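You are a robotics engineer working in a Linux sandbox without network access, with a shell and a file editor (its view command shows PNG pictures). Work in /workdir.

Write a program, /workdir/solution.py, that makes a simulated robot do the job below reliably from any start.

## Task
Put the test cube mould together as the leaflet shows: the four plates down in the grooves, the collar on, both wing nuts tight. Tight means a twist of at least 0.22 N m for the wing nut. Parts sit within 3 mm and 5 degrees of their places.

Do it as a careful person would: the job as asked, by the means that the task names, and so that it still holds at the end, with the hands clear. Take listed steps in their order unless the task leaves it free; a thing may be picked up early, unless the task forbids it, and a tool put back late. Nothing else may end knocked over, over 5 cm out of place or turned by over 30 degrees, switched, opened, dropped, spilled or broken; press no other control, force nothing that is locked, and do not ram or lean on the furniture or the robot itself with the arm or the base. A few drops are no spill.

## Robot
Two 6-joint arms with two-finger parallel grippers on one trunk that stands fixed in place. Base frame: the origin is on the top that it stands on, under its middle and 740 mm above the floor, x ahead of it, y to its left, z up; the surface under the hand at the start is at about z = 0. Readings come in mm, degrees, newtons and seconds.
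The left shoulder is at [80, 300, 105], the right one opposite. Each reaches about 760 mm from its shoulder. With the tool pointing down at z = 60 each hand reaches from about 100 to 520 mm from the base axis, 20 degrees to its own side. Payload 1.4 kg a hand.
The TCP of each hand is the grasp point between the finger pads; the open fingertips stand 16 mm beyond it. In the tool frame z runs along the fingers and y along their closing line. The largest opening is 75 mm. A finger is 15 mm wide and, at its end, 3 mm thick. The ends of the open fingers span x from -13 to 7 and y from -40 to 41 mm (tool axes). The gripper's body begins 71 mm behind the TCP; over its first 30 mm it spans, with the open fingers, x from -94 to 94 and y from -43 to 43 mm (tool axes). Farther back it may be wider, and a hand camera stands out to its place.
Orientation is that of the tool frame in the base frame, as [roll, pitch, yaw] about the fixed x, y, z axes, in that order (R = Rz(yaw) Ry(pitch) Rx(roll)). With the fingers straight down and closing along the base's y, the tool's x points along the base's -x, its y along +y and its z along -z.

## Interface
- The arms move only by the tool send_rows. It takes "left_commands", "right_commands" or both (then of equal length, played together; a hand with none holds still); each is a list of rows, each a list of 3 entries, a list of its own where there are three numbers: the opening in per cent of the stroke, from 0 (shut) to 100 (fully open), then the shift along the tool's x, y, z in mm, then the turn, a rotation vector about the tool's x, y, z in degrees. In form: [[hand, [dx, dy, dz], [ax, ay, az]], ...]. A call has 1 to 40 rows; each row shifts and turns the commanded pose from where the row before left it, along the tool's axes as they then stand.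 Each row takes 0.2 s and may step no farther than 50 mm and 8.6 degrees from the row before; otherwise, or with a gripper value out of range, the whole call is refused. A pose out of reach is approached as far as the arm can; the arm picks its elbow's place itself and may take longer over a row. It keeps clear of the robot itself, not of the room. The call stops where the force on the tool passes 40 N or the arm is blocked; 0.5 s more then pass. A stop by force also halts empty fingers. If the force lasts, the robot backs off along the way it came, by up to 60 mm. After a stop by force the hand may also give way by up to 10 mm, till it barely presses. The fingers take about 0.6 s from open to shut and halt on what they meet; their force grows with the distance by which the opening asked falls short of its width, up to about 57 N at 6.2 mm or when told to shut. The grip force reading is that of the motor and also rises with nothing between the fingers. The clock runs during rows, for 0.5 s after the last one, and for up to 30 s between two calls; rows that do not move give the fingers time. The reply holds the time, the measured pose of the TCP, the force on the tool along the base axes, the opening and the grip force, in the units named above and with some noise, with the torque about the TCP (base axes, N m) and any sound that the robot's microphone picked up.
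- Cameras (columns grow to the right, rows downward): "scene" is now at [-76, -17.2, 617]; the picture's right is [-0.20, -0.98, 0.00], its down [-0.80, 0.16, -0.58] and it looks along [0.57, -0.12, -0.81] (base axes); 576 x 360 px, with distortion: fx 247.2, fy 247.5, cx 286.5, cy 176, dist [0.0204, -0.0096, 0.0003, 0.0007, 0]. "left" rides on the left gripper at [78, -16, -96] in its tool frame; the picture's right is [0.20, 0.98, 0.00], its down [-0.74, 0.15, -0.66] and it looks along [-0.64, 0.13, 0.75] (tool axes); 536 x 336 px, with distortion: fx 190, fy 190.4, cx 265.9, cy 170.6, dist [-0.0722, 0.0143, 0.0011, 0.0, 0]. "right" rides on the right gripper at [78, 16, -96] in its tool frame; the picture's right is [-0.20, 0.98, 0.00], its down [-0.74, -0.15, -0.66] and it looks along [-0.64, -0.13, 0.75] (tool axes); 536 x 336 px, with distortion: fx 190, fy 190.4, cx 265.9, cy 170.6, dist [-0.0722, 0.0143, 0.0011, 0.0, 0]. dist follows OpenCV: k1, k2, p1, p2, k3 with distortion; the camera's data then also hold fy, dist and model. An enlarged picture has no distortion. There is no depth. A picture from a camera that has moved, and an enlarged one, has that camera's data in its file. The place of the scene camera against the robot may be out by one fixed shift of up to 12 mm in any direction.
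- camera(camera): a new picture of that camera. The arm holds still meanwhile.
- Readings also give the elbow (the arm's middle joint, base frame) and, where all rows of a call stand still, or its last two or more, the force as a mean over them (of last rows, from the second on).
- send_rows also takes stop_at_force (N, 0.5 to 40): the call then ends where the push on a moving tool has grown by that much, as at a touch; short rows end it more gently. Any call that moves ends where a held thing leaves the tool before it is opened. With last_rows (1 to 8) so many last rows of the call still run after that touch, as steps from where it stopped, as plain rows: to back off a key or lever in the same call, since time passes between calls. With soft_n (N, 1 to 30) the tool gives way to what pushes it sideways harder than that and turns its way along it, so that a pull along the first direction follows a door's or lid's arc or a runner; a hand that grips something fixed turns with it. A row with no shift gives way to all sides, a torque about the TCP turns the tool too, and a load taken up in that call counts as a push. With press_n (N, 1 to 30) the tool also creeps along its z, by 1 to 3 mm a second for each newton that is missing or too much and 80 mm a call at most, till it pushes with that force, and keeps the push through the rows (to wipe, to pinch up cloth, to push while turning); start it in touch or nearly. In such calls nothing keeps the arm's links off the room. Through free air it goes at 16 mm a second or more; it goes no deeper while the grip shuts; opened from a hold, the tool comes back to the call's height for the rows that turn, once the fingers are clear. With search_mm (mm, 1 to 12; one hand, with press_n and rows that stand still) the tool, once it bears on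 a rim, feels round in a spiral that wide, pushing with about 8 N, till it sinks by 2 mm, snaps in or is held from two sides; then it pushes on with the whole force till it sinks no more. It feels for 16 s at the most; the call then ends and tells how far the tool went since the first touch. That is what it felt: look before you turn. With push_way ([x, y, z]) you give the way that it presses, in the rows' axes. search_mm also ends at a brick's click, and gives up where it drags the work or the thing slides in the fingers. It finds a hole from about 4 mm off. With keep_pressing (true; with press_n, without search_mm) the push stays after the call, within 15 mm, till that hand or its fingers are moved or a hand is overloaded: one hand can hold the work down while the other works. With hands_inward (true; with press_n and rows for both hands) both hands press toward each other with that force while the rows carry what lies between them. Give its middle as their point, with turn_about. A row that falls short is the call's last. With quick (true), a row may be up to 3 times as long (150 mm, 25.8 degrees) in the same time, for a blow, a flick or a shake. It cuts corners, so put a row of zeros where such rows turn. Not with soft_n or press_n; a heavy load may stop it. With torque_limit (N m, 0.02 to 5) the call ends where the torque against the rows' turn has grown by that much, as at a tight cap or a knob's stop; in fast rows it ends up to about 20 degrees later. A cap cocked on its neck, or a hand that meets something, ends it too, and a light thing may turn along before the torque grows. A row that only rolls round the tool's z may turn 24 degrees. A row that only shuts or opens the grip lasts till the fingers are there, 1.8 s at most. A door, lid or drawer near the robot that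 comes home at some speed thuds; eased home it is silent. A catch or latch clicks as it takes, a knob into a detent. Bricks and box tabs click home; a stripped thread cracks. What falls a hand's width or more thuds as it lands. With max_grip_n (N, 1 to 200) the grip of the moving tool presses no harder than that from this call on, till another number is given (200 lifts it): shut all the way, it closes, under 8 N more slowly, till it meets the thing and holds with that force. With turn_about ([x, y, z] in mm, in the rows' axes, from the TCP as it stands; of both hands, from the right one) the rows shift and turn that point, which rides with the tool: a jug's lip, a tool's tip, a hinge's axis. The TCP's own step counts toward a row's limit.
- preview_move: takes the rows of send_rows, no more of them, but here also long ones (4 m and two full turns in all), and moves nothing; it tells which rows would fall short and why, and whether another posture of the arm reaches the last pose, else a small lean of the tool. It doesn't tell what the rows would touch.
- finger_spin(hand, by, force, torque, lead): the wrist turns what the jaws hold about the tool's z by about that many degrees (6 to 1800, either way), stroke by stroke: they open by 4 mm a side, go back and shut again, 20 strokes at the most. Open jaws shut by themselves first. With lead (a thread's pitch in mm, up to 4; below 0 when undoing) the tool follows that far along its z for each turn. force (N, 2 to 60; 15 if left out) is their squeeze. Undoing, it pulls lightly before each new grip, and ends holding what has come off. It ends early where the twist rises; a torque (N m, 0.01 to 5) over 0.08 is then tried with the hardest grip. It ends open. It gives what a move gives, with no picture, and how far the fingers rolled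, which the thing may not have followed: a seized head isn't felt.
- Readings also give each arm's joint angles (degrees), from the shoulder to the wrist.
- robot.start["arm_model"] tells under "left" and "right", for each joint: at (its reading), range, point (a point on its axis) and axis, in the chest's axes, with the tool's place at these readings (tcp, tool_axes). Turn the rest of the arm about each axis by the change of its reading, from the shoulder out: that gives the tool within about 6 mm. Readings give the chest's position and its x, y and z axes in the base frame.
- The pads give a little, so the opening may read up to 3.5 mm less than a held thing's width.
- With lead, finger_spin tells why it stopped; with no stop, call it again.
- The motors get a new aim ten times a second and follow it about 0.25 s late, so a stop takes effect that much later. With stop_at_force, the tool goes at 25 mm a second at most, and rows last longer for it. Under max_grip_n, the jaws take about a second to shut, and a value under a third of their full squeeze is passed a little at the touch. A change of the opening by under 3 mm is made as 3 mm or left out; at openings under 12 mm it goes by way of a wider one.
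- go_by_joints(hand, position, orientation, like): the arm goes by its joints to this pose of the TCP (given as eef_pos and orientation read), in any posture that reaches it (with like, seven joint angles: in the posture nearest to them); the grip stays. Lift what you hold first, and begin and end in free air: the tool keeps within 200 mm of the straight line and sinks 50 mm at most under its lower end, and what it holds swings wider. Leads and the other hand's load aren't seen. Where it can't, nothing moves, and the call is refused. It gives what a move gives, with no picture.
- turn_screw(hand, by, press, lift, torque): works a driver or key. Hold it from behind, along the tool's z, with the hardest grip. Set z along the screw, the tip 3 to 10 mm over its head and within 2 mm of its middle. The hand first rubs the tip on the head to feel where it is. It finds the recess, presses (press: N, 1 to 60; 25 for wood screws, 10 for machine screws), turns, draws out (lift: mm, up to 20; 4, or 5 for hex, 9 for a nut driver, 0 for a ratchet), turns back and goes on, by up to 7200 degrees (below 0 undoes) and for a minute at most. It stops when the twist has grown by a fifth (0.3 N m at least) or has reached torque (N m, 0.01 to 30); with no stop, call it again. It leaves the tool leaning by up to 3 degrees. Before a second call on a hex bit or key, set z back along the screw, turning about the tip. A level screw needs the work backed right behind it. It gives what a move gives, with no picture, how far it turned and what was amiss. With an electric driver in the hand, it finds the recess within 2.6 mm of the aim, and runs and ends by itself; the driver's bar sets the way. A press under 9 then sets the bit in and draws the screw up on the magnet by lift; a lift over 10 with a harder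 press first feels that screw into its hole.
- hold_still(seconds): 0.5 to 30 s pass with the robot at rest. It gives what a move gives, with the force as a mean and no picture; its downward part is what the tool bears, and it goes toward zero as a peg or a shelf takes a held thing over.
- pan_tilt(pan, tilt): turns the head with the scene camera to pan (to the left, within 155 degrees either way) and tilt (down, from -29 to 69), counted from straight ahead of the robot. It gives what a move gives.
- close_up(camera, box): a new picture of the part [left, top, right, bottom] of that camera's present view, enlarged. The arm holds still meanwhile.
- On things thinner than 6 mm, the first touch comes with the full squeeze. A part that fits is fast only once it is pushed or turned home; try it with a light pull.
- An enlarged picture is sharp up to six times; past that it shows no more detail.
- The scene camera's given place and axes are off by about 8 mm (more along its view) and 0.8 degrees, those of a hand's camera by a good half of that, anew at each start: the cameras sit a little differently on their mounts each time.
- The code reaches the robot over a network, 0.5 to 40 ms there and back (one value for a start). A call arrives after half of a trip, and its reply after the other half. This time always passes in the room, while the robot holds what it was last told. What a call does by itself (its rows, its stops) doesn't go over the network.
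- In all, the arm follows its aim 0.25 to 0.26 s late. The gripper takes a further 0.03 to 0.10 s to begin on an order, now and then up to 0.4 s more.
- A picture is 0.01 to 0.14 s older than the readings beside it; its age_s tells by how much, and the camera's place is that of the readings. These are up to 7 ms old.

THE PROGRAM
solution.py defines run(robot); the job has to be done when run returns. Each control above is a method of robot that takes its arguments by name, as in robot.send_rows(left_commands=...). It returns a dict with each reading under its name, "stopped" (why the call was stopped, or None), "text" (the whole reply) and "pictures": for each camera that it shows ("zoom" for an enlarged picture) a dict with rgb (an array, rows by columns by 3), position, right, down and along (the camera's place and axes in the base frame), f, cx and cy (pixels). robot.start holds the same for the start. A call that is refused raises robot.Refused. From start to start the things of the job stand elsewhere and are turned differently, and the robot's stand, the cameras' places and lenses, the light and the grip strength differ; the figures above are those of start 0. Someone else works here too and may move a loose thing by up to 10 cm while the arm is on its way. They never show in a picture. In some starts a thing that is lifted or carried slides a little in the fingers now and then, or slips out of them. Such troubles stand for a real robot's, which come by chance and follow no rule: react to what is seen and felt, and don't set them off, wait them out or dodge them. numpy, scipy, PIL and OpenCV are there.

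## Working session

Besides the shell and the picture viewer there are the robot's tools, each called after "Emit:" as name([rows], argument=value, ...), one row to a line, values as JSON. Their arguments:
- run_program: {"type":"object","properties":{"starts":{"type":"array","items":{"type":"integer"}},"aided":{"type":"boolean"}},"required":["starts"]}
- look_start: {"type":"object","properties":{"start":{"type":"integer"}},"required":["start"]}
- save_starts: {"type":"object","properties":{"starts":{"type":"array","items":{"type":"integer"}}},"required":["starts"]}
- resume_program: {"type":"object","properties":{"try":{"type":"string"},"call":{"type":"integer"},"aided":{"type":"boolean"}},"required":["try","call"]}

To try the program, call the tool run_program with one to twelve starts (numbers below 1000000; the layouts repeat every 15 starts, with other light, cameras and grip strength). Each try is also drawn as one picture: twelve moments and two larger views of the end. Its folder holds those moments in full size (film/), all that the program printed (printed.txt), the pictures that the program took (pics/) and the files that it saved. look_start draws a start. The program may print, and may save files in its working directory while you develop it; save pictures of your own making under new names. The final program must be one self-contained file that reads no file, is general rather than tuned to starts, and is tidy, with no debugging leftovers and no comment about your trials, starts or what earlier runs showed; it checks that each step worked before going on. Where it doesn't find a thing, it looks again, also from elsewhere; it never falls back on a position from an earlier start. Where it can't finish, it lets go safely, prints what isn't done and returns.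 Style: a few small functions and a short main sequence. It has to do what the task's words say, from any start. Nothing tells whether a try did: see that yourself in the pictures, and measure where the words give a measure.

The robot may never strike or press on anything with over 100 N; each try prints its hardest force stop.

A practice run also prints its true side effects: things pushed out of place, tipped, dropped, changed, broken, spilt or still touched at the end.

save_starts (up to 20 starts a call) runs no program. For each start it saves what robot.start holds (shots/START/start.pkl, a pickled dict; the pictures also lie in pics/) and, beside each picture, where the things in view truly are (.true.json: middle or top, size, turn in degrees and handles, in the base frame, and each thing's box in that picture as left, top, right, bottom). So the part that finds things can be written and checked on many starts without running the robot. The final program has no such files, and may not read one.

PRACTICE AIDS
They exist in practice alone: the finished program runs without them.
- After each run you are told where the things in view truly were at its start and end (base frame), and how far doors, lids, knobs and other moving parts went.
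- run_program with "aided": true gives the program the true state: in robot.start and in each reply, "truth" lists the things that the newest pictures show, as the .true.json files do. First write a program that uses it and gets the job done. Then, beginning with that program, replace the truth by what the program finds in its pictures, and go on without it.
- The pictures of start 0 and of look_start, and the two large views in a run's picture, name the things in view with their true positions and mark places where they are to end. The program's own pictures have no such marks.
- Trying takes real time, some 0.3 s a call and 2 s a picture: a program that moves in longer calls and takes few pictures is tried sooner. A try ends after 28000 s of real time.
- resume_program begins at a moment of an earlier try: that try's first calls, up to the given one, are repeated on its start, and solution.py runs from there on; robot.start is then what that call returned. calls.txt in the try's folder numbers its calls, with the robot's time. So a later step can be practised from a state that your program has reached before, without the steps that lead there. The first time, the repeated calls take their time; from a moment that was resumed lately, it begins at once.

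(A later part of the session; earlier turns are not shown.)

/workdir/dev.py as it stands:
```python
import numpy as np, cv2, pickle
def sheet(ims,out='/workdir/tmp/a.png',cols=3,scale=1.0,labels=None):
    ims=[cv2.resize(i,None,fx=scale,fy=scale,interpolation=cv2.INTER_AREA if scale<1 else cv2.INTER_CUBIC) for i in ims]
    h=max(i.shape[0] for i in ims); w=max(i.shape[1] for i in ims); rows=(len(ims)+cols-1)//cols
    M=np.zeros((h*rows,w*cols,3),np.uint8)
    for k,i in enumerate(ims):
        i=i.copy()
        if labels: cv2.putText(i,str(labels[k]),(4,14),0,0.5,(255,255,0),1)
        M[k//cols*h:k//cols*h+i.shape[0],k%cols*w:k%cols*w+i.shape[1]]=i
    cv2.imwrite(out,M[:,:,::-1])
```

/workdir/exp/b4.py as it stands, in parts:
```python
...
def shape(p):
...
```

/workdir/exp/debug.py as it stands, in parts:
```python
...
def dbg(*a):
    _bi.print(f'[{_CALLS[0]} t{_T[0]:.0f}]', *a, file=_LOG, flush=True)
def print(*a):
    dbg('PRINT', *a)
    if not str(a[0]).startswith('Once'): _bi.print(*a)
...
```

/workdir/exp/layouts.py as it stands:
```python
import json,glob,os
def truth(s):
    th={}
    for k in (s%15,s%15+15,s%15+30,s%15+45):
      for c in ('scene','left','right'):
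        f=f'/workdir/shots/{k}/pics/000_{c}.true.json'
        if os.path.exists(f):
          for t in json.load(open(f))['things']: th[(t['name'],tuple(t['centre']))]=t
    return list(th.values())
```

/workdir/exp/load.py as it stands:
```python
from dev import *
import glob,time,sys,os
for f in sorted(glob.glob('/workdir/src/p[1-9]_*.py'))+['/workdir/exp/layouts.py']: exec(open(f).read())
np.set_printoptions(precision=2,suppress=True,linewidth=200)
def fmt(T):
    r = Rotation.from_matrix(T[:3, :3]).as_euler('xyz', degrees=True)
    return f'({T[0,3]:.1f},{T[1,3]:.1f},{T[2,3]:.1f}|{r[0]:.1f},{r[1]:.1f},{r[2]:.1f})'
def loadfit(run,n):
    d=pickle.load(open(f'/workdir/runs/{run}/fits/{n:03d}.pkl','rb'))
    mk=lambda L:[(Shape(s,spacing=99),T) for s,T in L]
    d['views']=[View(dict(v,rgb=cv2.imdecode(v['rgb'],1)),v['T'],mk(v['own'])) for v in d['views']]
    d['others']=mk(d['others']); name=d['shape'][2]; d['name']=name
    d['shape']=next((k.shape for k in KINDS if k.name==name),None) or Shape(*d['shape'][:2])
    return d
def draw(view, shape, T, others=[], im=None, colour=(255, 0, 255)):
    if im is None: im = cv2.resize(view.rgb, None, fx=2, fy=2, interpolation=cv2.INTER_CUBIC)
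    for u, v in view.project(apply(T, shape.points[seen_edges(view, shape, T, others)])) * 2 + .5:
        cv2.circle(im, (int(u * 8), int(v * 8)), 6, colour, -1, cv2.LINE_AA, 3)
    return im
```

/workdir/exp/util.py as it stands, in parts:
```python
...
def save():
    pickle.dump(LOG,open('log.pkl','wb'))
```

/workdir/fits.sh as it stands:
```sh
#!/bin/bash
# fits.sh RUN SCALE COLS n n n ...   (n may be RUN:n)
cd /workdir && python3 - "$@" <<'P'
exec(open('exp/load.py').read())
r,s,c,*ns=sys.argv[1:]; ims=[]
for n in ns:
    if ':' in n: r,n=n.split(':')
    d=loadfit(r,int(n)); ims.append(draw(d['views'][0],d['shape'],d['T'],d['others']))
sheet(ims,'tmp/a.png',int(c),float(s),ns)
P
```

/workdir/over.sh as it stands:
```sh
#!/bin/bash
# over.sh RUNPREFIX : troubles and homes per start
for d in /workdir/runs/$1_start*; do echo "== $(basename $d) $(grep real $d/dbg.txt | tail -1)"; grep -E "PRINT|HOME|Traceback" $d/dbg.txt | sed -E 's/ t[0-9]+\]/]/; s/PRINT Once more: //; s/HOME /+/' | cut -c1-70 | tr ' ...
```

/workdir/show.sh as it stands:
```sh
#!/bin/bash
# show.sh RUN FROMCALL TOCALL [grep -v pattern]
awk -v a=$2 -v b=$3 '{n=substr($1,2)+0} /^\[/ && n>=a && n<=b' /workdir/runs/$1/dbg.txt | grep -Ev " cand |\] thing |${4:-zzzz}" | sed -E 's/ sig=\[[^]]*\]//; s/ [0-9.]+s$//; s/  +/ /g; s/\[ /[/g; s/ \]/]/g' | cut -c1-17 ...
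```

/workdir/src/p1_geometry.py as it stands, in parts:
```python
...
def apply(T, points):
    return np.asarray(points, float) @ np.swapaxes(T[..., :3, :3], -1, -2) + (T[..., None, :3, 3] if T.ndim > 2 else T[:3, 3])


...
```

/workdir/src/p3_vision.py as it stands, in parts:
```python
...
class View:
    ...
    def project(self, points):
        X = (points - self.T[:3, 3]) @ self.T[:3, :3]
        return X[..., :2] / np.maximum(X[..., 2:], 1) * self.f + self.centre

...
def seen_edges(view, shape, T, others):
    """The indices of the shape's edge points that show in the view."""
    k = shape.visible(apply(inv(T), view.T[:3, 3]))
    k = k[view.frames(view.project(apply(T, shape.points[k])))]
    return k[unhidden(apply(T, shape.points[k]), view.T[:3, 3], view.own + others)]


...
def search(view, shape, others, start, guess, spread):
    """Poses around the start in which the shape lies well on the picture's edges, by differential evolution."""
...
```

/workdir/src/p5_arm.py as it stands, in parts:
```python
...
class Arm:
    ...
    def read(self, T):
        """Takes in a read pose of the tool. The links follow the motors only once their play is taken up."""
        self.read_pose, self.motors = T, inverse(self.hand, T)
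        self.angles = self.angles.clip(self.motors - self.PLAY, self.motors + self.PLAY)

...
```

```bash
cd /workdir; ./show.sh 025_start2 108 250 'fit#|line |swing|settle|grip|plan' | head -90
```

```text
[108 t222] notch 1.20
[108 t222] HOME side
[123 t256] held moved [0.4 0.2 0.3 0.1 1. 0.4] w 5.3
[128 t267] held moved [0. -0.1 0.1 0.1 0.2 -0.3] w 5.3
[132 t272] held moved [-0. 0. 0. 0.1 -0. 0.1] w 5.3
[132 t272] SIGHT [0.2 -0.2 56.7 0.1 -0.2 -0.1] ekf [-0. -0.7 56.9 -0. -0. 0.1]
[136 t292] WORK plate to 44 False z=[2.1 -0.2 -0.7] first=[0.3 0.2 2.1 -0. -0.1 0.1] last=[-1.5 -0.3 -0.7 -0.1 0.3 -0.4]
[137 t292] held moved [-2.2 -0.1 5.1 -0.1 1.2 -0.7] w 5.3
[137 t292] SIGHT [-6. -1. 47.2 -0.1 -0.5 0.4] ekf [-5.9 -0.6 46.4 -0.1 -0.5 0.5]
[137 t292] DEPTH [-4.1 -1.3 49.6 -0.1 -0.5 0.4]
[141 t296] held moved [-0. 0. 0.1 -0.2 -0.5 -0.1] w 5.3
[141 t296] SIGHT [-1.6 0.2 57. -0.1 0.4 -0.1] ekf [-1.8 -0.6 57.4 -0.1 0.5 0.1]
[145 t323] WORK plate to 44 False z=[3.8 -0.3 -2.8 -3.4] first=[-0. 0.6 3.8 -0. -0.1 0.2] last=[-3.4 0.7 -3.4 -0. 0.7 -0.]
[146 t323] held moved [-0.2 0.1 0. -0.2 -0.4 0.] w 5.3
[146 t323] SIGHT [-6.3 -0.4 49.1 -0.2 1.6 0.] ekf [-6. -0.5 48.3 -0.3 1.6 0.1]
[146 t323] DEPTH [-5.7 -0.5 49.9 -0.2 1.6 0.]
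[149 t327] held moved [0.1 0. 0.1 0.1 -0. -0.3] w 5.3
[149 t327] SIGHT [-1.7 0.1 58.3 0.3 0.3 0.1] ekf [-1.7 -0.2 57.5 0.2 0.3 0.1]
[152 t345] WORK plate to 44 False z=[3.3 -0.7 -1.4] first=[-0.1 0.6 3.3 0.1 -0.2 0.1] last=[-4.1 -0.3 -1.4 -0. 1. -0.2]
[153 t345] held moved [-1.5 -0.2 3.3 0.1 0.4 -0.1] w 5.3
[153 t345] SIGHT [-8.6 -0.2 47. -0. 0.8 -0.8] ekf [-8.7 -0.1 46.1 -0. 0.8 -0.7]
[153 t345] DEPTH [-6.5 -0.5 49.5 -0. 0.8 -0.8]
[159 t351] held moved [0. -0. 0. -0.1 -0.5 0.1] w 5.3
[159 t351] SIGHT [-2. 0.4 56.9 -0.1 0.4 -0.2] ekf [-1.9 0.5 56.7 -0.1 0.5 -0.1]
[164 t379] WORK plate to 44 False z=[4.2 -0.6 -1.9 -2.3] first=[0.3 0.5 4.2 0.1 -0.1 0.1] last=[-3. 0.1 -2.3 0.4 0.9 -0.4]
[165 t379] held moved [-0.1 0. 0. -0.2 -0.5 0.1] w 5.3
[165 t379] SIGHT [-5.5 0.6 49.4 0.4 1.7 -0.8] ekf [-5.3 -0.1 48.3 0.2 1.7 -0.6]
[165 t379] DEPTH [-5.1 0.6 49.9 0.4 1.7 -0.8]
[169 t384] held moved [0.1 0. 0.1 0.2 -0.1 -0.2] w 5.3
[169 t384] SIGHT [-0.6 0.3 57.2 0.3 -0.1 0.] ekf [-0.5 0. 56.8 0.2 -0.1 0.]
[174 t412] WORK plate to 44 False z=[3.7 1.1 -0.7 -1.] first=[-0.7 0. 3.7 0.1 0.2 0.2] last=[-1.2 -0.8 -1. 0.1 0.4 -0.2]
[175 t412] held moved [-0.2 0. 0. -0.1 -0.3 0.1] w 5.3
[175 t412] SIGHT [-3.1 -0.1 50.1 -0.1 0.9 -0.4] ekf [-2.6 -0.2 49.5 -0.1 0.9 -0.4]
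[175 t412] DEPTH [-3.2 -0.1 50. -0.1 0.9 -0.4]
[180 t417] held moved [0.1 -0. 0.1 0.2 0.1 -0.1] w 5.3
[180 t417] SIGHT [0.3 0.4 56.2 0.4 -0.5 0.] ekf [0.4 0.3 56.7 0.3 -0.3 0.1]
[185 t452] WORK plate to 44 False z=[3.6 0.7 -0.5 -1.6 -1.7] first=[-0.2 0.5 3.6 0.3 0.2 0.] last=[-2.5 0.6 -1.7 0.2 0.8 0.2]
[186 t452] held moved [-0.2 0. 0. -0.1 -0.2 0.] w 5.3
[186 t452] SIGHT [-2.8 -0.2 49.8 0.1 1.3 0.6] ekf [-3.1 -0.2 49.8 0.1 1.4 0.7]
[186 t452] DEPTH [-2.7 -0.2 50. 0.1 1.3 0.6]
[191 t457] held moved [0.2 -0. 0.1 0.1 0.1 -0.1] w 5.3
[191 t457] SIGHT [-1.2 1.1 58.1 0.2 0. -0.3] ekf [-1.2 1. 57.9 0.1 0.1 -0.3]
[197 t493] WORK plate to 44 False z=[4.1 1.8 -0.1 -1.1 -1.4] first=[-0.1 -0.2 4.1 0.1 0.3 -0.] last=[-2.3 0. -1.4 0.3 0.3 0.1]
[198 t493] held moved [-0.2 0. 0. -0.2 -0.2 0.1] w 5.3
[198 t493] SIGHT [-2.6 0.4 50. 0.1 0.7 -0.9] ekf [-2.6 0. 49.4 0. 0.6 -0.9]
[198 t493] DEPTH [-2.6 0.4 50. 0.1 0.7 -0.9]
[202 t498] held moved [0.1 -0. 0.1 0.2 0.2 -0.1] w 5.3
[202 t498] SIGHT [-0.9 0.1 57.2 0.4 -0.4 0.3] ekf [-0.8 0.5 57.5 0.4 -0.3 0.3]
[206 t518] WORK plate to 44 False z=[2.7 -1.7 -2.1] first=[0.7 -0.9 2.7 -0.3 -0.2 0.] last=[-3. 1. -2.1 0.1 1. 0.1]
[207 t518] held moved [-0.1 0. 0. -0.2 -0.4 0.2] w 5.3
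[207 t518] SIGHT [-6. 0.8 49.7 -0.1 1.6 0.2] ekf [-5.8 0.7 49.1 -0.1 1.7 0.3]
[207 t518] DEPTH [-5.8 0.8 50. -0.1 1.6 0.2]
[211 t523] held moved [0.1 0. 0.1 0.2 0.2 -0.2] w 5.3
[211 t523] SIGHT [-0.3 0.1 56.2 0.3 -0.4 -0.2] ekf [-0.4 -0.1 56.6 0.2 -0.3 -0.2]
[215 t550] WORK plate to 44 False z=[3.3 -0.8 -2. -2.4] first=[-0.1 0.7 3.3 0.2 -0. -0.1] last=[-2.6 0.7 -2.4 0.3 0.7 -0.1]
[216 t550] held moved [-0.2 -0. -0. -0.1 -0.5 0.1] w 5.3
[216 t550] SIGHT [-6.3 0.5 49.9 0.2 1.6 -0.5] ekf [-5.5 0.3 49. 0.2 1.5 -0.5]
[216 t550] DEPTH [-6.3 0.5 50. 0.2 1.6 -0.5]
[221 t555] held moved [0.1 -0. 0.1 0.1 0.1 -0.1] w 5.3
[221 t555] SIGHT [-0.5 1. 56.8 0.2 -0.3 0.] ekf [0. 0.4 56.6 0.2 -0.4 0.1]
[224 t574] WORK plate to 44 False z=[3.9 -0.6 -1.4] first=[-0.4 0.4 3.9 0.1 -0.2 -0.1] last=[-2. 0.1 -1.4 -0.1 0.8 0.]
[225 t574] held moved [-0.2 -0. 0. -0.1 -0.4 0.1] w 5.3
[225 t574] SIGHT [-2.9 -0.5 49.8 -0.3 1.5 0.5] ekf [-2.6 -0.3 49.3 -0.2 1.4 0.5]
[225 t574] DEPTH [-2.8 -0.5 50. -0.3 1.5 0.5]
[230 t580] held moved [0.1 0.1 0.2 0.1 0.2 -0.4] w 5.3
[230 t580] SIGHT [-0.8 -0.1 56.5 0.3 -0.2 0.4] ekf [-0.9 -0.5 56.6 0.3 -0.1 0.4]
[234 t606] WORK plate to 44 False z=[4. 0.4 -1. -1.5] first=[-0. 0.8 4. 0.3 0. -0.] last=[-4.6 0.9 -1.5 0.2 1.1 -0.]
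[235 t606] held moved [-0.2 -0. 0. -0.3 -0.5 0.3] w 5.3
[235 t606] SIGHT [-7.7 0.1 49.8 0. 1.7 0.6] ekf [-7.6 0.2 49.8 -0.1 1.8 0.7]
[235 t606] DEPTH [-7.5 0.1 50. 0. 1.7 0.6]
[239 t611] held moved [0.1 -0.1 0.1 0.1 0.2 -0.2] w 5.3
[239 t611] SIGHT [0.2 -0.1 57. 0.3 -0.4 0.] ekf [0.5 -0.1 56.7 0.2 -0.4 0.]
[243 t630] WORK plate to 44 False z=[3.9 0.5 0.1] first=[-1.1 0.5 3.9 -0.2 0.3 0.] last=[1.6 -0.2 0.1 0. -0.1 -0.1]
[244 t630] held moved [-0.1 -0. -0. 0. -0.1 0.] w 5.3
[244 t630] SIGHT [2.3 -1.6 50.9 0. 0.1 1.7] ekf [2. -1.5 50.7 0. 0.1 1.7]
[244 t630] DEPTH [1.7 -1.5 50.1 0. 0.1 1.7]
[246 t633] TROUBLE the plate does not go in
[246 t633] PRINT Once more: the plate does not go in
[248 t642] held moved [0.8 -0.2 -1.8 0.4 -0.3 0.4] w 5.3
```

```bash
cd /workdir && cat > exp/st1.py <<'E'
import re,glob,sys
for d in sorted(glob.glob('/workdir/runs/%s_start*'%(sys.argv[1] if len(sys.argv)>1 else '025')),key=lambda s:int(s.split('start')[1])):
    out=[];n=0
    for l in open(d+'/dbg.txt'):
        m=re.search(r'WORK (\w+) to (\S+) (\w+)',l)
        if m and m[2]!='2': n+=1
        m=re.search(r'HOME (\w+)',l)
        if m: out.append(f'{m[1][0]}{n}'); n=0
    print(d.split('/')[-1],' '.join(out),'rest',n)
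E
python3 - 025 < exp/st1.py; ./show.sh 025_start2 128 190 'line |swing|settle|grip|plan|held|SIGHT|DEPTH|WORK' | cut -c1-140
```

```text
025_start0 s1 s1 p1 p6 p4 p6 c1 n1 rest 0
025_start1 s1 s1 p3 p1 p1 p7 c1 rest 0
025_start2 s1 s1 p31 p14 p20 p10 c1 n1 rest 0
025_start3 s1 s1 p2 p3 p7 p9 c1 rest 0
025_start5 s1 rest 0
025_start6 s1 s1 p5 p5 p3 p10 rest 0
025_start7 s1 s1 p5 p6 p2 p8 c1 n1 n1 rest 0
025_start8 s1 s2 p1 p14 p14 rest 20
025_start9 s1 s1 p2 p2 p1 p3 c1 n1 rest 1
025_start11 s1 s1 rest 0
025_start13 s1 s1 p1 p3 p1 p6 c1 n1 n1 rest 0
025_start14  rest 0
[128 t267] fit#59 plate sc=0.71 su=1 (300.8,-8.3,71.0|0.0,-0.3,-123.8) d=[0.1 -0.1 -0.1 -0.2 -0. 0.3]
[128 t267] fit#60 plate sc=0.75 su=2 (301.4,-7.0,67.9|-0.1,-1.4,-123.0) d=[1.1 1.6 -3.3 -1.1 0.7 1.2]
[132 t272] fit#61 plate sc=0.73 su=0 (301.3,-9.6,64.5|-0.3,-0.3,-124.4) d=[-0. 0.1 -0. 0. -0. -0.1]
[132 t272] fit#62 plate sc=0.76 su=1 (301.8,-8.5,61.9|-0.4,-1.2,-123.6) d=[0.8 1.5 -2.6 -0.7 0.6 0.8]
[132 t272] fit#63 mould sc=0.62 su=1 (278.1,6.4,-0.0|-0.1,0.3,-34.3) d=[-0.3 0.5 0.3 0.2 -0. 0.2]
[137 t292] fit#64 plate sc=0.65 su=0 (303.3,-6.6,58.3|-0.5,0.7,-124.7) d=[0.1 0.2 -0.1 0.2 -0.1 -0.1]
[137 t292] fit#65 plate sc=0.71 su=2 (304.7,-4.8,54.0|-0.4,-0.7,-123.9) d=[1.8 2.5 -4.4 -1.1 0.6 0.7]
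[137 t292] fit#66 mould sc=0.63 su=1 (278.7,5.4,-1.1|-0.2,0.2,-34.4) d=[0.3 -0.4 -0.7 0. 0. 0.1]
[141 t296] fit#67 plate sc=0.74 su=1 (302.4,-8.1,65.0|-0.4,0.3,-124.4) d=[0. 0.2 -0. 0.4 -0.2 0.2]
[141 t296] fit#68 plate sc=0.78 su=1 (303.4,-6.9,62.0|-0.5,-0.7,-124.2) d=[1.3 1.7 -3.1 -0.4 0.5 0.4]
[141 t296] fit#69 mould sc=0.63 su=2 (277.8,6.6,0.2|-0.1,0.3,-34.3) d=[-0.6 0.7 0.5 0.2 -0. 0.2]
[146 t323] fit#70 plate sc=0.67 su=1 (304.8,-4.8,55.9|-0.5,1.3,-124.4) d=[0. 0.3 0. 0.5 -0.1 0.]
[146 t323] fit#71 plate sc=0.70 su=1 (305.8,-3.7,53.3|-0.6,0.5,-124.2) d=[1.3 1.7 -2.6 -0.2 0.5 0.2]
[146 t323] fit#72 mould sc=0.63 su=1 (278.1,5.6,-1.0|-0.2,0.4,-34.4) d=[-0.3 -0.3 -0.7 0.1 0.1 0.1]
[149 t327] fit#73 plate sc=0.74 su=0 (302.6,-8.5,65.1|-0.0,0.1,-124.3) d=[-0. -0. -0.1 -0.1 -0.2 0.3]
[149 t327] fit#74 plate sc=0.77 su=1 (303.6,-7.5,62.2|-0.1,-0.9,-124.2) d=[1.2 1.4 -3. -0.9 0.4 0.4]
[149 t327] fit#75 mould sc=0.63 su=1 (278.0,6.0,-1.0|-0.2,0.3,-34.5) d=[-0.3 0.2 -0.7 0.1 0.1 0.]
[153 t345] fit#76 plate sc=0.69 su=1 (305.4,-3.9,56.5|-0.2,1.5,-125.2) d=[0.1 0.2 0. 0.3 -0.4 0.]
[153 t345] fit#77 plate sc=0.73 su=1 (306.6,-2.8,53.6|-0.3,0.6,-125.2) d=[1.5 1.7 -2.8 -0.4 0.2 0.]
[153 t345] fit#78 mould sc=0.62 su=1 (278.5,5.8,-1.2|-0.2,0.3,-34.4) d=[0.1 -0. -0.9 0. 0. 0.1]
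[155 t347] fit#79 mould sc=0.62 su=2 (278.9,5.6,-0.4|-0.3,0.2,-34.6) d=[0.5 -0.2 -0.1 -0. 0. -0.1]
[159 t351] fit#80 plate sc=0.73 su=0 (303.4,-8.7,64.3|-0.3,0.3,-124.6) d=[0.1 0.1 -0. 0.4 -0.2 -0.1]
[159 t351] fit#81 plate sc=0.75 su=1 (304.2,-7.9,62.1|-0.3,-0.4,-124.6) d=[1.1 1.2 -2.2 -0.1 0.2 -0.]
[159 t351] fit#82 mould sc=0.62 su=0 (278.6,5.7,-0.5|-0.1,0.2,-34.4) d=[0.1 -0.1 -0.2 0.1 -0. 0.]
[165 t379] fit#83 plate sc=0.69 su=1 (304.7,-5.6,55.8|-0.1,1.5,-125.1) d=[0.1 0.3 0. 0.5 -0.1 -0.1]
[165 t379] fit#84 plate sc=0.71 su=1 (305.7,-4.6,53.4|-0.1,0.8,-124.9) d=[1.3 1.5 -2.4 -0.1 0.3 0.1]
[165 t379] fit#85 mould sc=0.62 su=2 (277.5,6.1,-1.3|-0.3,0.4,-34.4) d=[-0.8 0.2 -1. 0.1 0.2 0.1]
[169 t384] fit#86 plate sc=0.76 su=0 (302.2,-9.6,64.4|-0.0,-0.4,-124.4) d=[0. -0.1 -0.1 -0.1 -0.3 0.2]
[169 t384] fit#87 plate sc=0.79 su=1 (303.1,-8.7,61.8|0.0,-1.3,-124.4) d=[1.1 1.1 -2.7 -0.9 0.2 0.2]
[169 t384] fit#88 mould sc=0.62 su=0 (278.0,6.0,-0.6|-0.3,0.3,-34.5) d=[-0.3 0.1 -0.3 0. 0.1 0.]
[175 t412] fit#89 plate sc=0.72 su=1 (303.1,-7.7,57.0|-0.4,0.6,-124.9) d=[0.1 0.3 0. 0.3 -0.1 -0.1]
[175 t412] fit#90 plate sc=0.75 su=1 (304.1,-6.7,54.3|-0.5,-0.3,-124.7) d=[1.3 1.6 -2.7 -0.3 0.5 0.1]
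[175 t412] fit#91 mould sc=0.62 su=1 (277.9,5.5,-0.9|-0.3,0.3,-34.5) d=[-0.4 -0.3 -0.6 -0. 0.1 0.]
[180 t417] fit#92 plate sc=0.78 su=0 (301.9,-10.4,64.2|0.1,-0.6,-124.4) d=[-0. -0.1 -0.1 -0.2 -0.1 0.1]
[180 t417] fit#93 plate sc=0.80 su=1 (302.5,-9.8,62.2|0.0,-1.3,-124.4) d=[0.9 0.8 -2.2 -0.8 0.4 0.]
[180 t417] fit#94 mould sc=0.62 su=1 (278.2,5.9,0.2|-0.1,0.3,-34.4) d=[-0.2 0. 0.5 0.1 -0. 0.1]
[186 t452] fit#95 plate sc=0.72 su=0 (303.4,-7.3,57.4|-0.2,1.2,-123.8) d=[0.1 0.3 0. 0.2 -0. -0.]
[186 t452] fit#96 plate sc=0.75 su=1 (304.3,-6.4,55.1|-0.2,0.5,-123.7) d=[1.2 1.5 -2.3 -0.3 0.4 0.1]
[186 t452] fit#97 mould sc=0.62 su=1 (278.6,6.1,-0.3|-0.1,0.3,-34.4) d=[0.2 0.2 0.1 0.2 -0. 0.1]
[188 t455] fit#98 mould sc=0.62 su=1 (278.1,5.9,-0.2|-0.2,0.3,-34.5) d=[-0.3 0.1 0.1 0. 0. 0.]
```

```bash
cd /workdir && cat > exp/v1.py <<'E'
exec(open('exp/load.py').read())
run=sys.argv[1]; ims=[]
for n in map(int,sys.argv[2:]):
    d=loadfit(run,n); v=d['views'][0]
    p=v.project(apply(d['T'],d['shape'].corners)); lo=np.maximum(p.min(0)-30,0).astype(int); hi=(p.max(0)+30).astype(int)
    k=4
    im=cv2.resize(v.rgb,None,fx=k,fy=k,interpolation=cv2.INTER_CUBIC); raw=im.copy()
    for u,w in v.project(apply(d['T'], d['shape'].points[seen_edges(v, d['shape'], d['T'], d['others'])]))*k+(k-1)/2: cv2.circle(im,(int(u*8),int(w*8)),8,(255,0,255),-1,cv2.LINE_AA,3)
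    ims+= [x[lo[1]*k:hi[1]*k,lo[0]*k:hi[0]*k] for x in (raw,im)]
H=max(i.shape[0] for i in ims)
out=np.hstack([np.pad(i,((0,H-i.shape[0]),(0,4),(0,0))) for i in ims]); print(out.shape)
from PIL import Image; Image.fromarray(out).save('tmp/a.png')
E
python3 - 025_start2 61 62 < exp/v1.py; ./fits.sh 025_start2 1 2 63 91; cp tmp/a.png tmp/b.png; python3 - 025_start2 61 62 < exp/v1.py
```

```text
(940, 1640, 3)
(940, 1640, 3)
```

View /workdir/tmp/a.png

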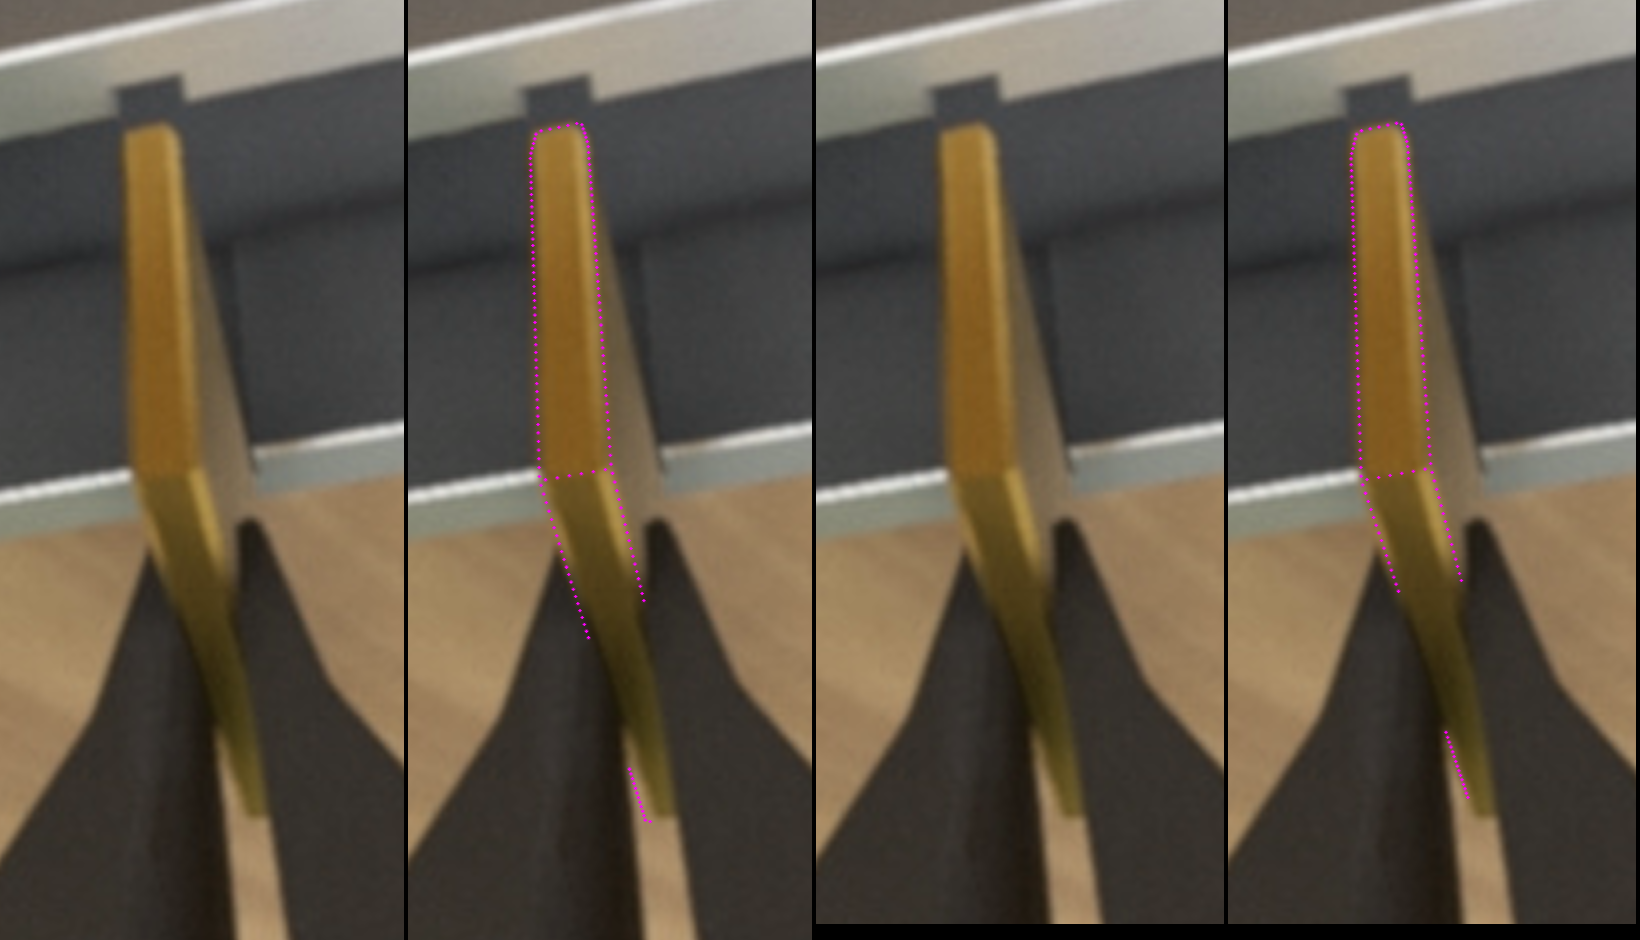

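View /workdir/tmp/b.png

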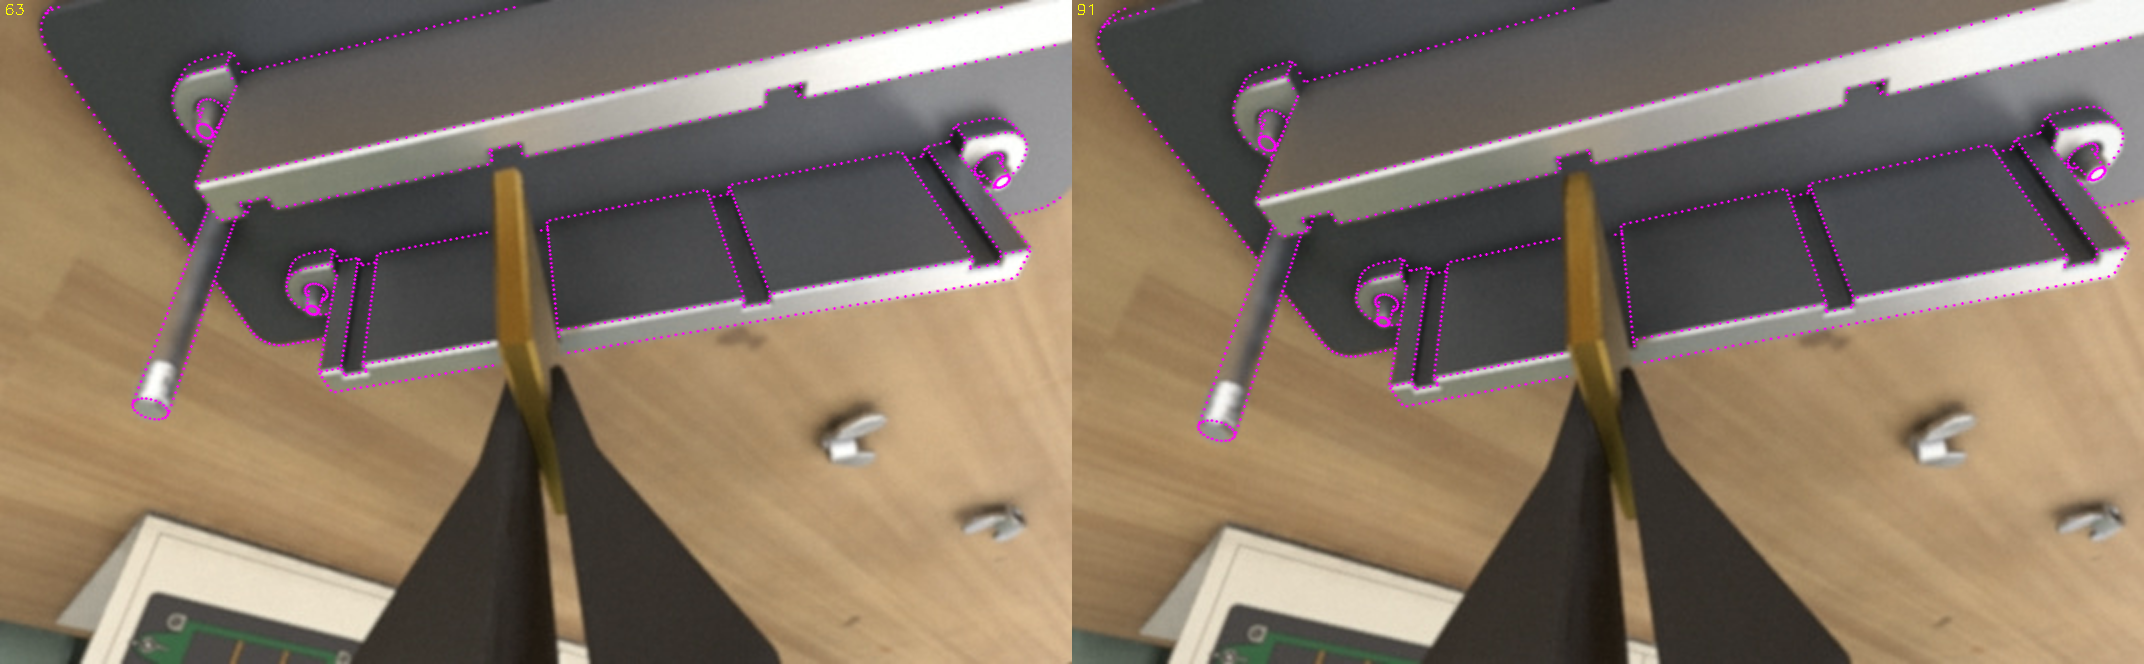

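```bash
cd /workdir && for x in "0 240 252" "11 50 58" "11 82 90" "11 166 181" "5 108 121" "8 214 223" "8 850 866" "2 1345 1357" "9 590 605"; do set -- $x; echo "== $x"; ./show.sh 025_start$1 $2 $3 'fit#|plan|notch' | cut -c1-150 | tail -9; done
```

```text
== 0 240 252
[247 t658] line right {'stop_at_force': 22} miss [-0.1 0.2 0.3 0.1 0.1 0.3] F=[-0.1 0.1 1.2] w=23.5 
[247 t658] settle right (253.2,-305.8,54.3|-180.0,-0.0,-177.6) miss [-0.1 0.2 0.3 0.1 0.1 0.3]
[248 t659] grip right 0 -> 5.5 force 57.4
[249 t661] line right miss [0.3 0.5 -1.2 0.1 -0.3 -0.] F=[-0.1 0.8 -2.7] w=5.5 
[250 t661] held moved [0.2 0.3 0.2 0.1 1. 0.3] w 5.5
[251 t668] STOPPED send_rows stopped in row 28 (right hand): the held thing left the tool; the commanded pose is now the measured one
[251 t668] TROUBLE the plate slipped out of the fingers
[251 t668] PRINT Once more: the plate slipped out of the fingers
[252 t670] grip right 24 -> 24.1 force 0.0
== 11 50 58
[51 t98] settle left (373.4,262.2,42.1|180.0,0.0,-165.0) miss [-0. -0.6 0.1 0. -0.3 -0.1]
[52 t100] grip left 0 -> 8.9 force 52.9
[53 t102] line left miss [3. -0.3 -3.7 0.2 -0.7 0.1] F=[1.4 -1.3 -8.9] w=8.9 
[54 t102] held moved [0.3 -0.1 -0.1 -0.4 0. -0.] w 8.9
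[55 t109] swing left n=2 to [43.6 32.1 61.9 85.6 89.8 39.] miss [0.1 0.3 0. -0.3 0.6 0.1]
[57 t114] STOPPED send_rows stopped in row 18 (left hand): the held thing left the tool; the commanded pose is now the measured one
[57 t114] TROUBLE the side slipped out of the fingers
[57 t114] PRINT Once more: the side slipped out of the fingers
[58 t116] grip left 31 -> 31.0 force 0.0
== 11 82 90
[85 t193] line left {'stop_at_force': 22} miss [0.2 0.6 0.7 0. 0.1 -0.1] F=[0.1 -0.9 1.8] w=31.0 
[85 t193] settle left (272.7,477.2,42.1|180.0,-0.0,159.8) miss [0.2 0.6 0.7 0. 0.1 -0.1]
[86 t195] grip left 0 -> 8.9 force 52.7
[87 t197] line left miss [2.4 -1.6 -3.4 -0.8 -0.4 0.] F=[0.8 0.5 -8.1] w=8.9 
[88 t197] held moved [0.6 -0.2 -0.1 -0.3 0.1 0.5] w 8.9
[89 t200] STOPPED send_rows stopped in row 5 (left hand): the held thing left the tool; the commanded pose is now the measured one
[89 t200] TROUBLE the side slipped out of the fingers
[89 t200] PRINT Once more: the side slipped out of the fingers
[90 t201] grip left 31 -> 31.0 force 0.0
== 11 166 181
[177 t405] held moved [0. 0.1 0.1 0. -0. -0.4] w 5.0
[177 t405] SIGHT [-0.3 -1.8 58.6 -0.2 -0.1 0.3] ekf [-0.6 -1.6 58.4 -0.1 0.2 0.2]
[178 t407] line left miss [-0.6 0.9 -0.2 0.2 0. 0.2] F=[3.9 -3.4 0.2] w=5.0 
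[179 t408] line left miss [0.8 -0.5 0.8 -0.2 -0.3 0.2] F=[-7.4 4.5 -3.2] w=5.0 
[179 t408] settle left (395.4,43.1,124.7|-176.6,14.8,86.4) miss [0.8 -0.5 0.8 -0.2 -0.3 0.2]
[180 t416] STOPPED send_rows stopped in row 38 (left hand): the held thing left the tool; the commanded pose is now the measured one
[180 t416] TROUBLE the plate slipped out of the fingers
[180 t416] PRINT Once more: the plate slipped out of the fingers
[181 t418] grip left 24 -> 24.0 force 0.0
== 5 108 121
[113 t265] settle left (440.8,665.1,41.7|180.0,26.0,-115.2) miss [-0.4 -0.1 0.7 0.1 -0.1 -0.1]
[114 t266] grip left 0 -> 8.8 force 49.8
[115 t269] line left miss [-5.8 -5. -7.7 -1.4 1.5 -0.1] F=[-8.3 -8.2 -9.4] w=8.8 
[116 t269] held moved [-1. -0.1 -0.1 -0.2 -0.1 0.] w 8.8
[118 t284] swing left n=2 to [-18. -16.5 117.2 86.2 65.4 -112.7] miss [0.7 0.5 0.1 -0.6 1.3 0.6]
[120 t289] STOPPED send_rows stopped in row 19 (left hand): the held thing left the tool; the commanded pose is now the measured one
[120 t289] TROUBLE the side slipped out of the fingers
[120 t289] PRINT Once more: the side slipped out of the fingers
[121 t291] grip left 31 -> 31.1 force 0.0
== 8 214 223
[218 t633] line left miss [0.1 -0. 0.2 -0.2 0. 0.] F=[-5. -2. -0.9] w=23.5 
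[218 t633] settle left (427.0,391.3,53.9|-180.0,13.0,134.3) miss [0.1 -0. 0.2 -0.2 0. 0.]
[219 t634] grip left 0 -> 5.4 force 53.8
[220 t636] line left miss [0.4 -0.1 0.5 0.2 0. -0.3] F=[-1.8 0.2 -2.] w=5.4 
[221 t636] held moved [0.7 -0.4 0.5 -0.3 0.5 -0.6] w 5.4
[222 t639] STOPPED send_rows stopped in row 4 (left hand): the held thing left the tool; the commanded pose is now the measured one
[222 t639] TROUBLE the plate slipped out of the fingers
[222 t639] PRINT Once more: the plate slipped out of the fingers
[223 t640] grip left 24 -> 24.1 force 0.1
== 8 850 866
[861 t2489] line left {'stop_at_force': 22} miss [0.5 -0.1 -0.3 -0. 0. -0.] F=[-0.3 -1.4 1.2] w=23.5 
[861 t2489] settle left (368.5,310.7,56.7|180.0,39.0,163.7) miss [0.5 -0.1 -0.3 -0. 0. -0.]
[862 t2490] grip left 0 -> 5.4 force 54.3
[863 t2492] line left miss [0.9 0.6 -1.3 0.2 -0.4 -0.2] F=[1.3 -0.6 -4.8] w=5.4 
[864 t2492] held moved [3.8 -0.2 -2.4 0.6 8. -1.8] w 5.4
[865 t2495] STOPPED send_rows stopped in row 4 (left hand): the held thing left the tool; the commanded pose is now the measured one
[865 t2495] TROUBLE the plate slipped out of the fingers
[865 t2495] PRINT Once more: the plate slipped out of the fingers
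[866 t2496] grip left 24 -> 24.1 force 0.0
== 2 1345 1357
[1353 t3588] held moved [-0. 0. -0.1 -0.4 0.3 0.4] w 37.5
[1353 t3588] SIGHT [1.2 -0.5 5.4 -0.4 -0.1 -0.8] ekf [1.3 -0.9 5.5 -0.4 0. -0.8]
[1354 t3590] line right miss [0.5 -0.1 3.2 0.2 -0.4 0.] F=[-4.4 -0.8 -1.2] w=37.5 
[1355 t3591] line right miss [0.2 -0.1 -0. 0.2 -0.2 0.1] F=[-3.5 -1. 2.3] w=37.5 
[1355 t3591] settle right (372.9,-65.8,108.6|179.5,-49.5,92.1) miss [0.2 -0.1 -0. 0.2 -0.2 0.1]
[1356 t3592] STOPPED send_rows stopped in row 3 (right hand): the held thing left the tool; the commanded pose is now the measured one
[1356 t3592] TROUBLE the nut slipped out of the fingers
[1356 t3592] PRINT Once more: the nut slipped out of the fingers
[1357 t3594] grip right 57 -> 57.4 force 0.1
== 9 590 605
[600 t1479] settle left (146.9,-193.3,116.2|-172.8,62.0,99.9) miss [-0.6 0.6 -0.4 0.1 0.1 -0.3]
[601 t1479] held moved [0.1 0.1 -0.3 -4.1 -0.4 -3.5] w 37.2
[601 t1479] SIGHT [-0.6 2.8 4.6 0.3 1.2 4.6] ekf [-0.7 2.2 5.9 0.2 1.2 4.9]
[602 t1481] line left miss [-0.1 0.1 0.5 0.1 0.1 0.3] F=[-1.7 3.9 -0.5] w=37.2 
[602 t1481] settle left (147.6,-194.5,113.9|-175.3,62.0,92.9) miss [-0.1 0.1 0.5 0.1 0.1 0.3]
[604 t1491] STOPPED send_rows stopped in row 7 (left hand): the held thing left the tool; the commanded pose is now the measured one
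[604 t1491] TROUBLE the nut slipped out of the fingers
[604 t1491] PRINT Once more: the nut slipped out of the fingers
[605 t1493] grip left 57 -> 56.8 force 0.0
```

```bash
cd /workdir && ls runs/025_start11 runs/025_start11/film; sed -n 176,183p runs/025_start11/calls.txt | cut -c1-250; python3 -c "
from PIL import Image
print(Image.open('runs/025_start11/film.png').size)"
```

```text
runs/025_start11:
calls.txt
dbg.txt
film
film.png
fits
obs.pkl
pics
printed.txt
solution.py
states

runs/025_start11/film:
00_0s.png
01_61s.png
02_116s.png
03_186s.png
04_308s.png
05_484s.png
06_762s.png
07_1004s.png
08_1236s.png
09_1451s.png
10_1800s.png
11_2186s.png
176 404.7 s send_rows
177 404.8 s close_up
178 406.8 s send_rows
179 407.9 s send_rows
180 416.3 s send_rows
181 417.6 s send_rows
182 419.6 s send_rows
183 428.1 s send_rows
(1280, 1000)
```

View /workdir/runs/025_start11/film.png

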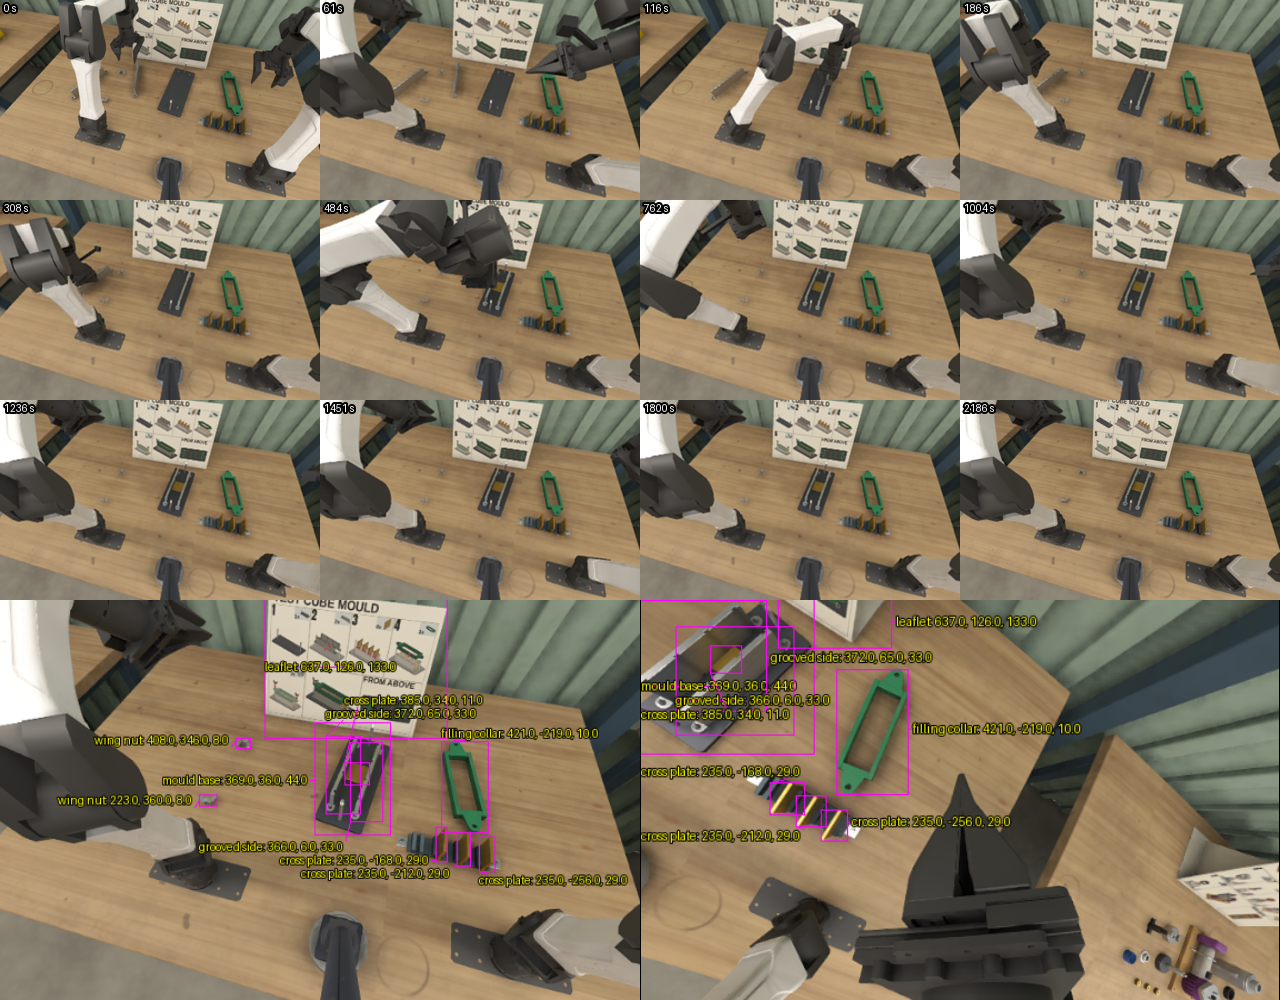

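```bash
cd /workdir && for x in "5 120 135" "8 865 880" "2 1356 1372" "9 604 612" "0 251 262" "8 222 232" "11 57 64"; do set -- $x; echo "== $x"; ./show.sh 025_start$1 $2 $3 'swing|line|notch|settle' | cut -c1-130 | head -9; ls runs/025_start$1/pics | awk -F_ -v a=$2 '$1+0>a && /png/' | head -4 | tr '\n' ' '; done
```

```text
== 5 120 135
[120 t289] STOPPED send_rows stopped in row 19 (left hand): the held thing left the tool; the commanded pose is now the measured o
[120 t289] TROUBLE the side slipped out of the fingers
[120 t289] PRINT Once more: the side slipped out of the fingers
[121 t291] grip left 31 -> 31.1 force 0.0
[128 t320] fit#51 mould sc=0.62 su=9 (284.8,286.8,4.7|-0.8,-0.2,87.1) d=[11. -2.5 4.3 -0. -0.9 -0.4]
[129 t320] fit#52 collar sc=0.89 su=4 (464.7,123.4,-1.2|0.3,0.0,108.3) d=[-0.3 -0.7 -1.1 -0.1 0.3 0.]
[134 t338] fit#53 mould sc=0.28 su=280 (272.1,260.6,5.8|0.1,3.7,87.4) d=[-1.4 -27.2 5.2 -3.8 0.2 -0.3]
[135 t338] fit#54 collar sc=0.88 su=14 (465.2,122.6,4.2|-0.2,0.5,108.1) d=[-0.1 -1.3 4.4 -0.4 -0.4 -0.2]
124_zoom.png 129_zoom.png 131_zoom.png 142_zoom.png == 8 865 880
[865 t2495] STOPPED send_rows stopped in row 4 (left hand): the held thing left the tool; the commanded pose is now the measured o
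[865 t2495] TROUBLE the plate slipped out of the fingers
[865 t2495] PRINT Once more: the plate slipped out of the fingers
[866 t2496] grip left 24 -> 24.1 force 0.0
[870 t2506] fit#447 mould sc=0.72 su=3 (348.7,227.3,-0.6|-0.3,-0.1,74.4) d=[0.8 -1.1 0.2 -0.1 -0.2 -0.2]
[874 t2520] fit#448 mould sc=0.32 su=289 (356.4,252.2,2.5|-0.5,-2.8,76.1) d=[7.8 21.9 3.2 2.4 -1.1 1.4]
[875 t2520] fit#449 collar sc=0.88 su=4 (286.6,434.5,-1.0|0.4,0.3,36.9) d=[-0.2 1. -0.4 0.2 0. 0.3]
1001_zoom.png 1002_zoom.png 1005_zoom.png 1006_zoom.png == 2 1356 1372
[1356 t3592] STOPPED send_rows stopped in row 3 (right hand): the held thing left the tool; the commanded pose is now the measured
[1356 t3592] TROUBLE the nut slipped out of the fingers
[1356 t3592] PRINT Once more: the nut slipped out of the fingers
[1357 t3594] grip right 57 -> 57.4 force 0.1
[1363 t3616] fit#665 mould sc=0.72 su=217 (284.5,10.9,3.0|-0.4,-0.3,-31.5) d=[10. -1.2 3.8 -0.6 -0.4 3.5]
[1364 t3616] fit#666 nut sc=0.38 su=7 (420.4,-96.6,1.0|1.6,-1.5,-128.7) d=[-2.5 -2.8 1. -2.2 0.4 34.2]
[1365 t3616] fit#667 nut sc=0.37 su=3 (425.6,-104.7,8.5|92.2,-14.3,-131.4) d=[-6. 3.7 0.1 -12.5 7.3 -4.]
[1366 t3616] fit#668 nut sc=0.27 su=3 (236.2,-99.9,-0.3|-2.5,2.2,-34.0) d=[1.6 -1.3 -0.3 -0.6 3.3 8.5]
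[1367 t3616] fit#669 nut sc=0.28 su=1 (392.3,-19.3,0.3|-1.4,0.0,126.5) d=[1.7 -6.2 0.3 0.8 -1.2 0.4]
1365_zoom.png 1366_zoom.png 1377_zoom.png 1379_zoom.png == 9 604 612
[604 t1491] STOPPED send_rows stopped in row 7 (left hand): the held thing left the tool; the commanded pose is now the measured o
[604 t1491] TROUBLE the nut slipped out of the fingers
[604 t1491] PRINT Once more: the nut slipped out of the fingers
[605 t1493] grip left 57 -> 56.8 force 0.0
[610 t1506] fit#203 mould sc=0.66 su=8 (262.8,-177.3,2.9|0.1,0.2,13.4) d=[-0.8 0.3 3.3 -0.1 -0.1 0.]
[611 t1506] fit#204 nut sc=0.52 su=0 (141.2,-265.1,0.1|-0.0,0.1,92.1) d=[-3.4 -0.5 0.1 -0.1 -0. 0.5]
[611 t1506] plan nut at [141.2 -265.1 11.9] relays=False: cost inf left grasp 0 -> 0
[611 t1506] plan nut at [141.2 -265.1 11.9] relays=True: cost inf left grasp 0 -> 0
[611 t1506] TROUBLE no way found to move a nut
605_zoom.png 607_zoom.png 616_zoom.png 622_zoom.png == 0 251 262
[251 t668] STOPPED send_rows stopped in row 28 (right hand): the held thing left the tool; the commanded pose is now the measured 
[251 t668] TROUBLE the plate slipped out of the fingers
[251 t668] PRINT Once more: the plate slipped out of the fingers
[252 t670] grip right 24 -> 24.1 force 0.0
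[258 t693] fit#114 mould sc=0.67 su=37 (318.5,33.4,7.6|-0.1,-0.8,-78.1) d=[3.8 -4.2 8. -0.9 -0.2 0.2]
[259 t693] fit#115 collar sc=0.83 su=14 (471.7,-240.0,-2.0|0.3,-0.1,89.9) d=[1. 2. -1.8 0.3 0.3 0.1]
[260 t693] fit#116 plate sc=0.26 su=1 (317.5,68.9,-0.0|0.0,-0.0,-174.5) d=[-1.7 10.5 -0. -0. -0. -4.3]
254_zoom.png 262_zoom.png 267_zoom.png 279_zoom.png == 8 222 232
[222 t639] STOPPED send_rows stopped in row 4 (left hand): the held thing left the tool; the commanded pose is now the measured on
[222 t639] TROUBLE the plate slipped out of the fingers
[222 t639] PRINT Once more: the plate slipped out of the fingers
[223 t640] grip left 24 -> 24.1 force 0.1
[228 t652] fit#85 mould sc=0.72 su=4 (347.0,227.9,-1.2|-0.1,-0.0,74.6) d=[-1.9 -1.2 -1. -0.2 0. -0.1]
[232 t666] fit#86 mould sc=0.72 su=1 (348.3,230.5,-1.2|-0.0,-0.3,74.8) d=[-0.5 1.2 -1. 0.1 0.1 0.1]
1001_zoom.png 1002_zoom.png 1005_zoom.png 1006_zoom.png == 11 57 64
[57 t114] STOPPED send_rows stopped in row 18 (left hand): the held thing left the tool; the commanded pose is now the measured on
[57 t114] TROUBLE the side slipped out of the fingers
[57 t114] PRINT Once more: the side slipped out of the fingers
[58 t116] grip left 31 -> 31.0 force 0.0
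058_zoom.png 060_zoom.png 068_zoom.png 071_zoom.png 
```

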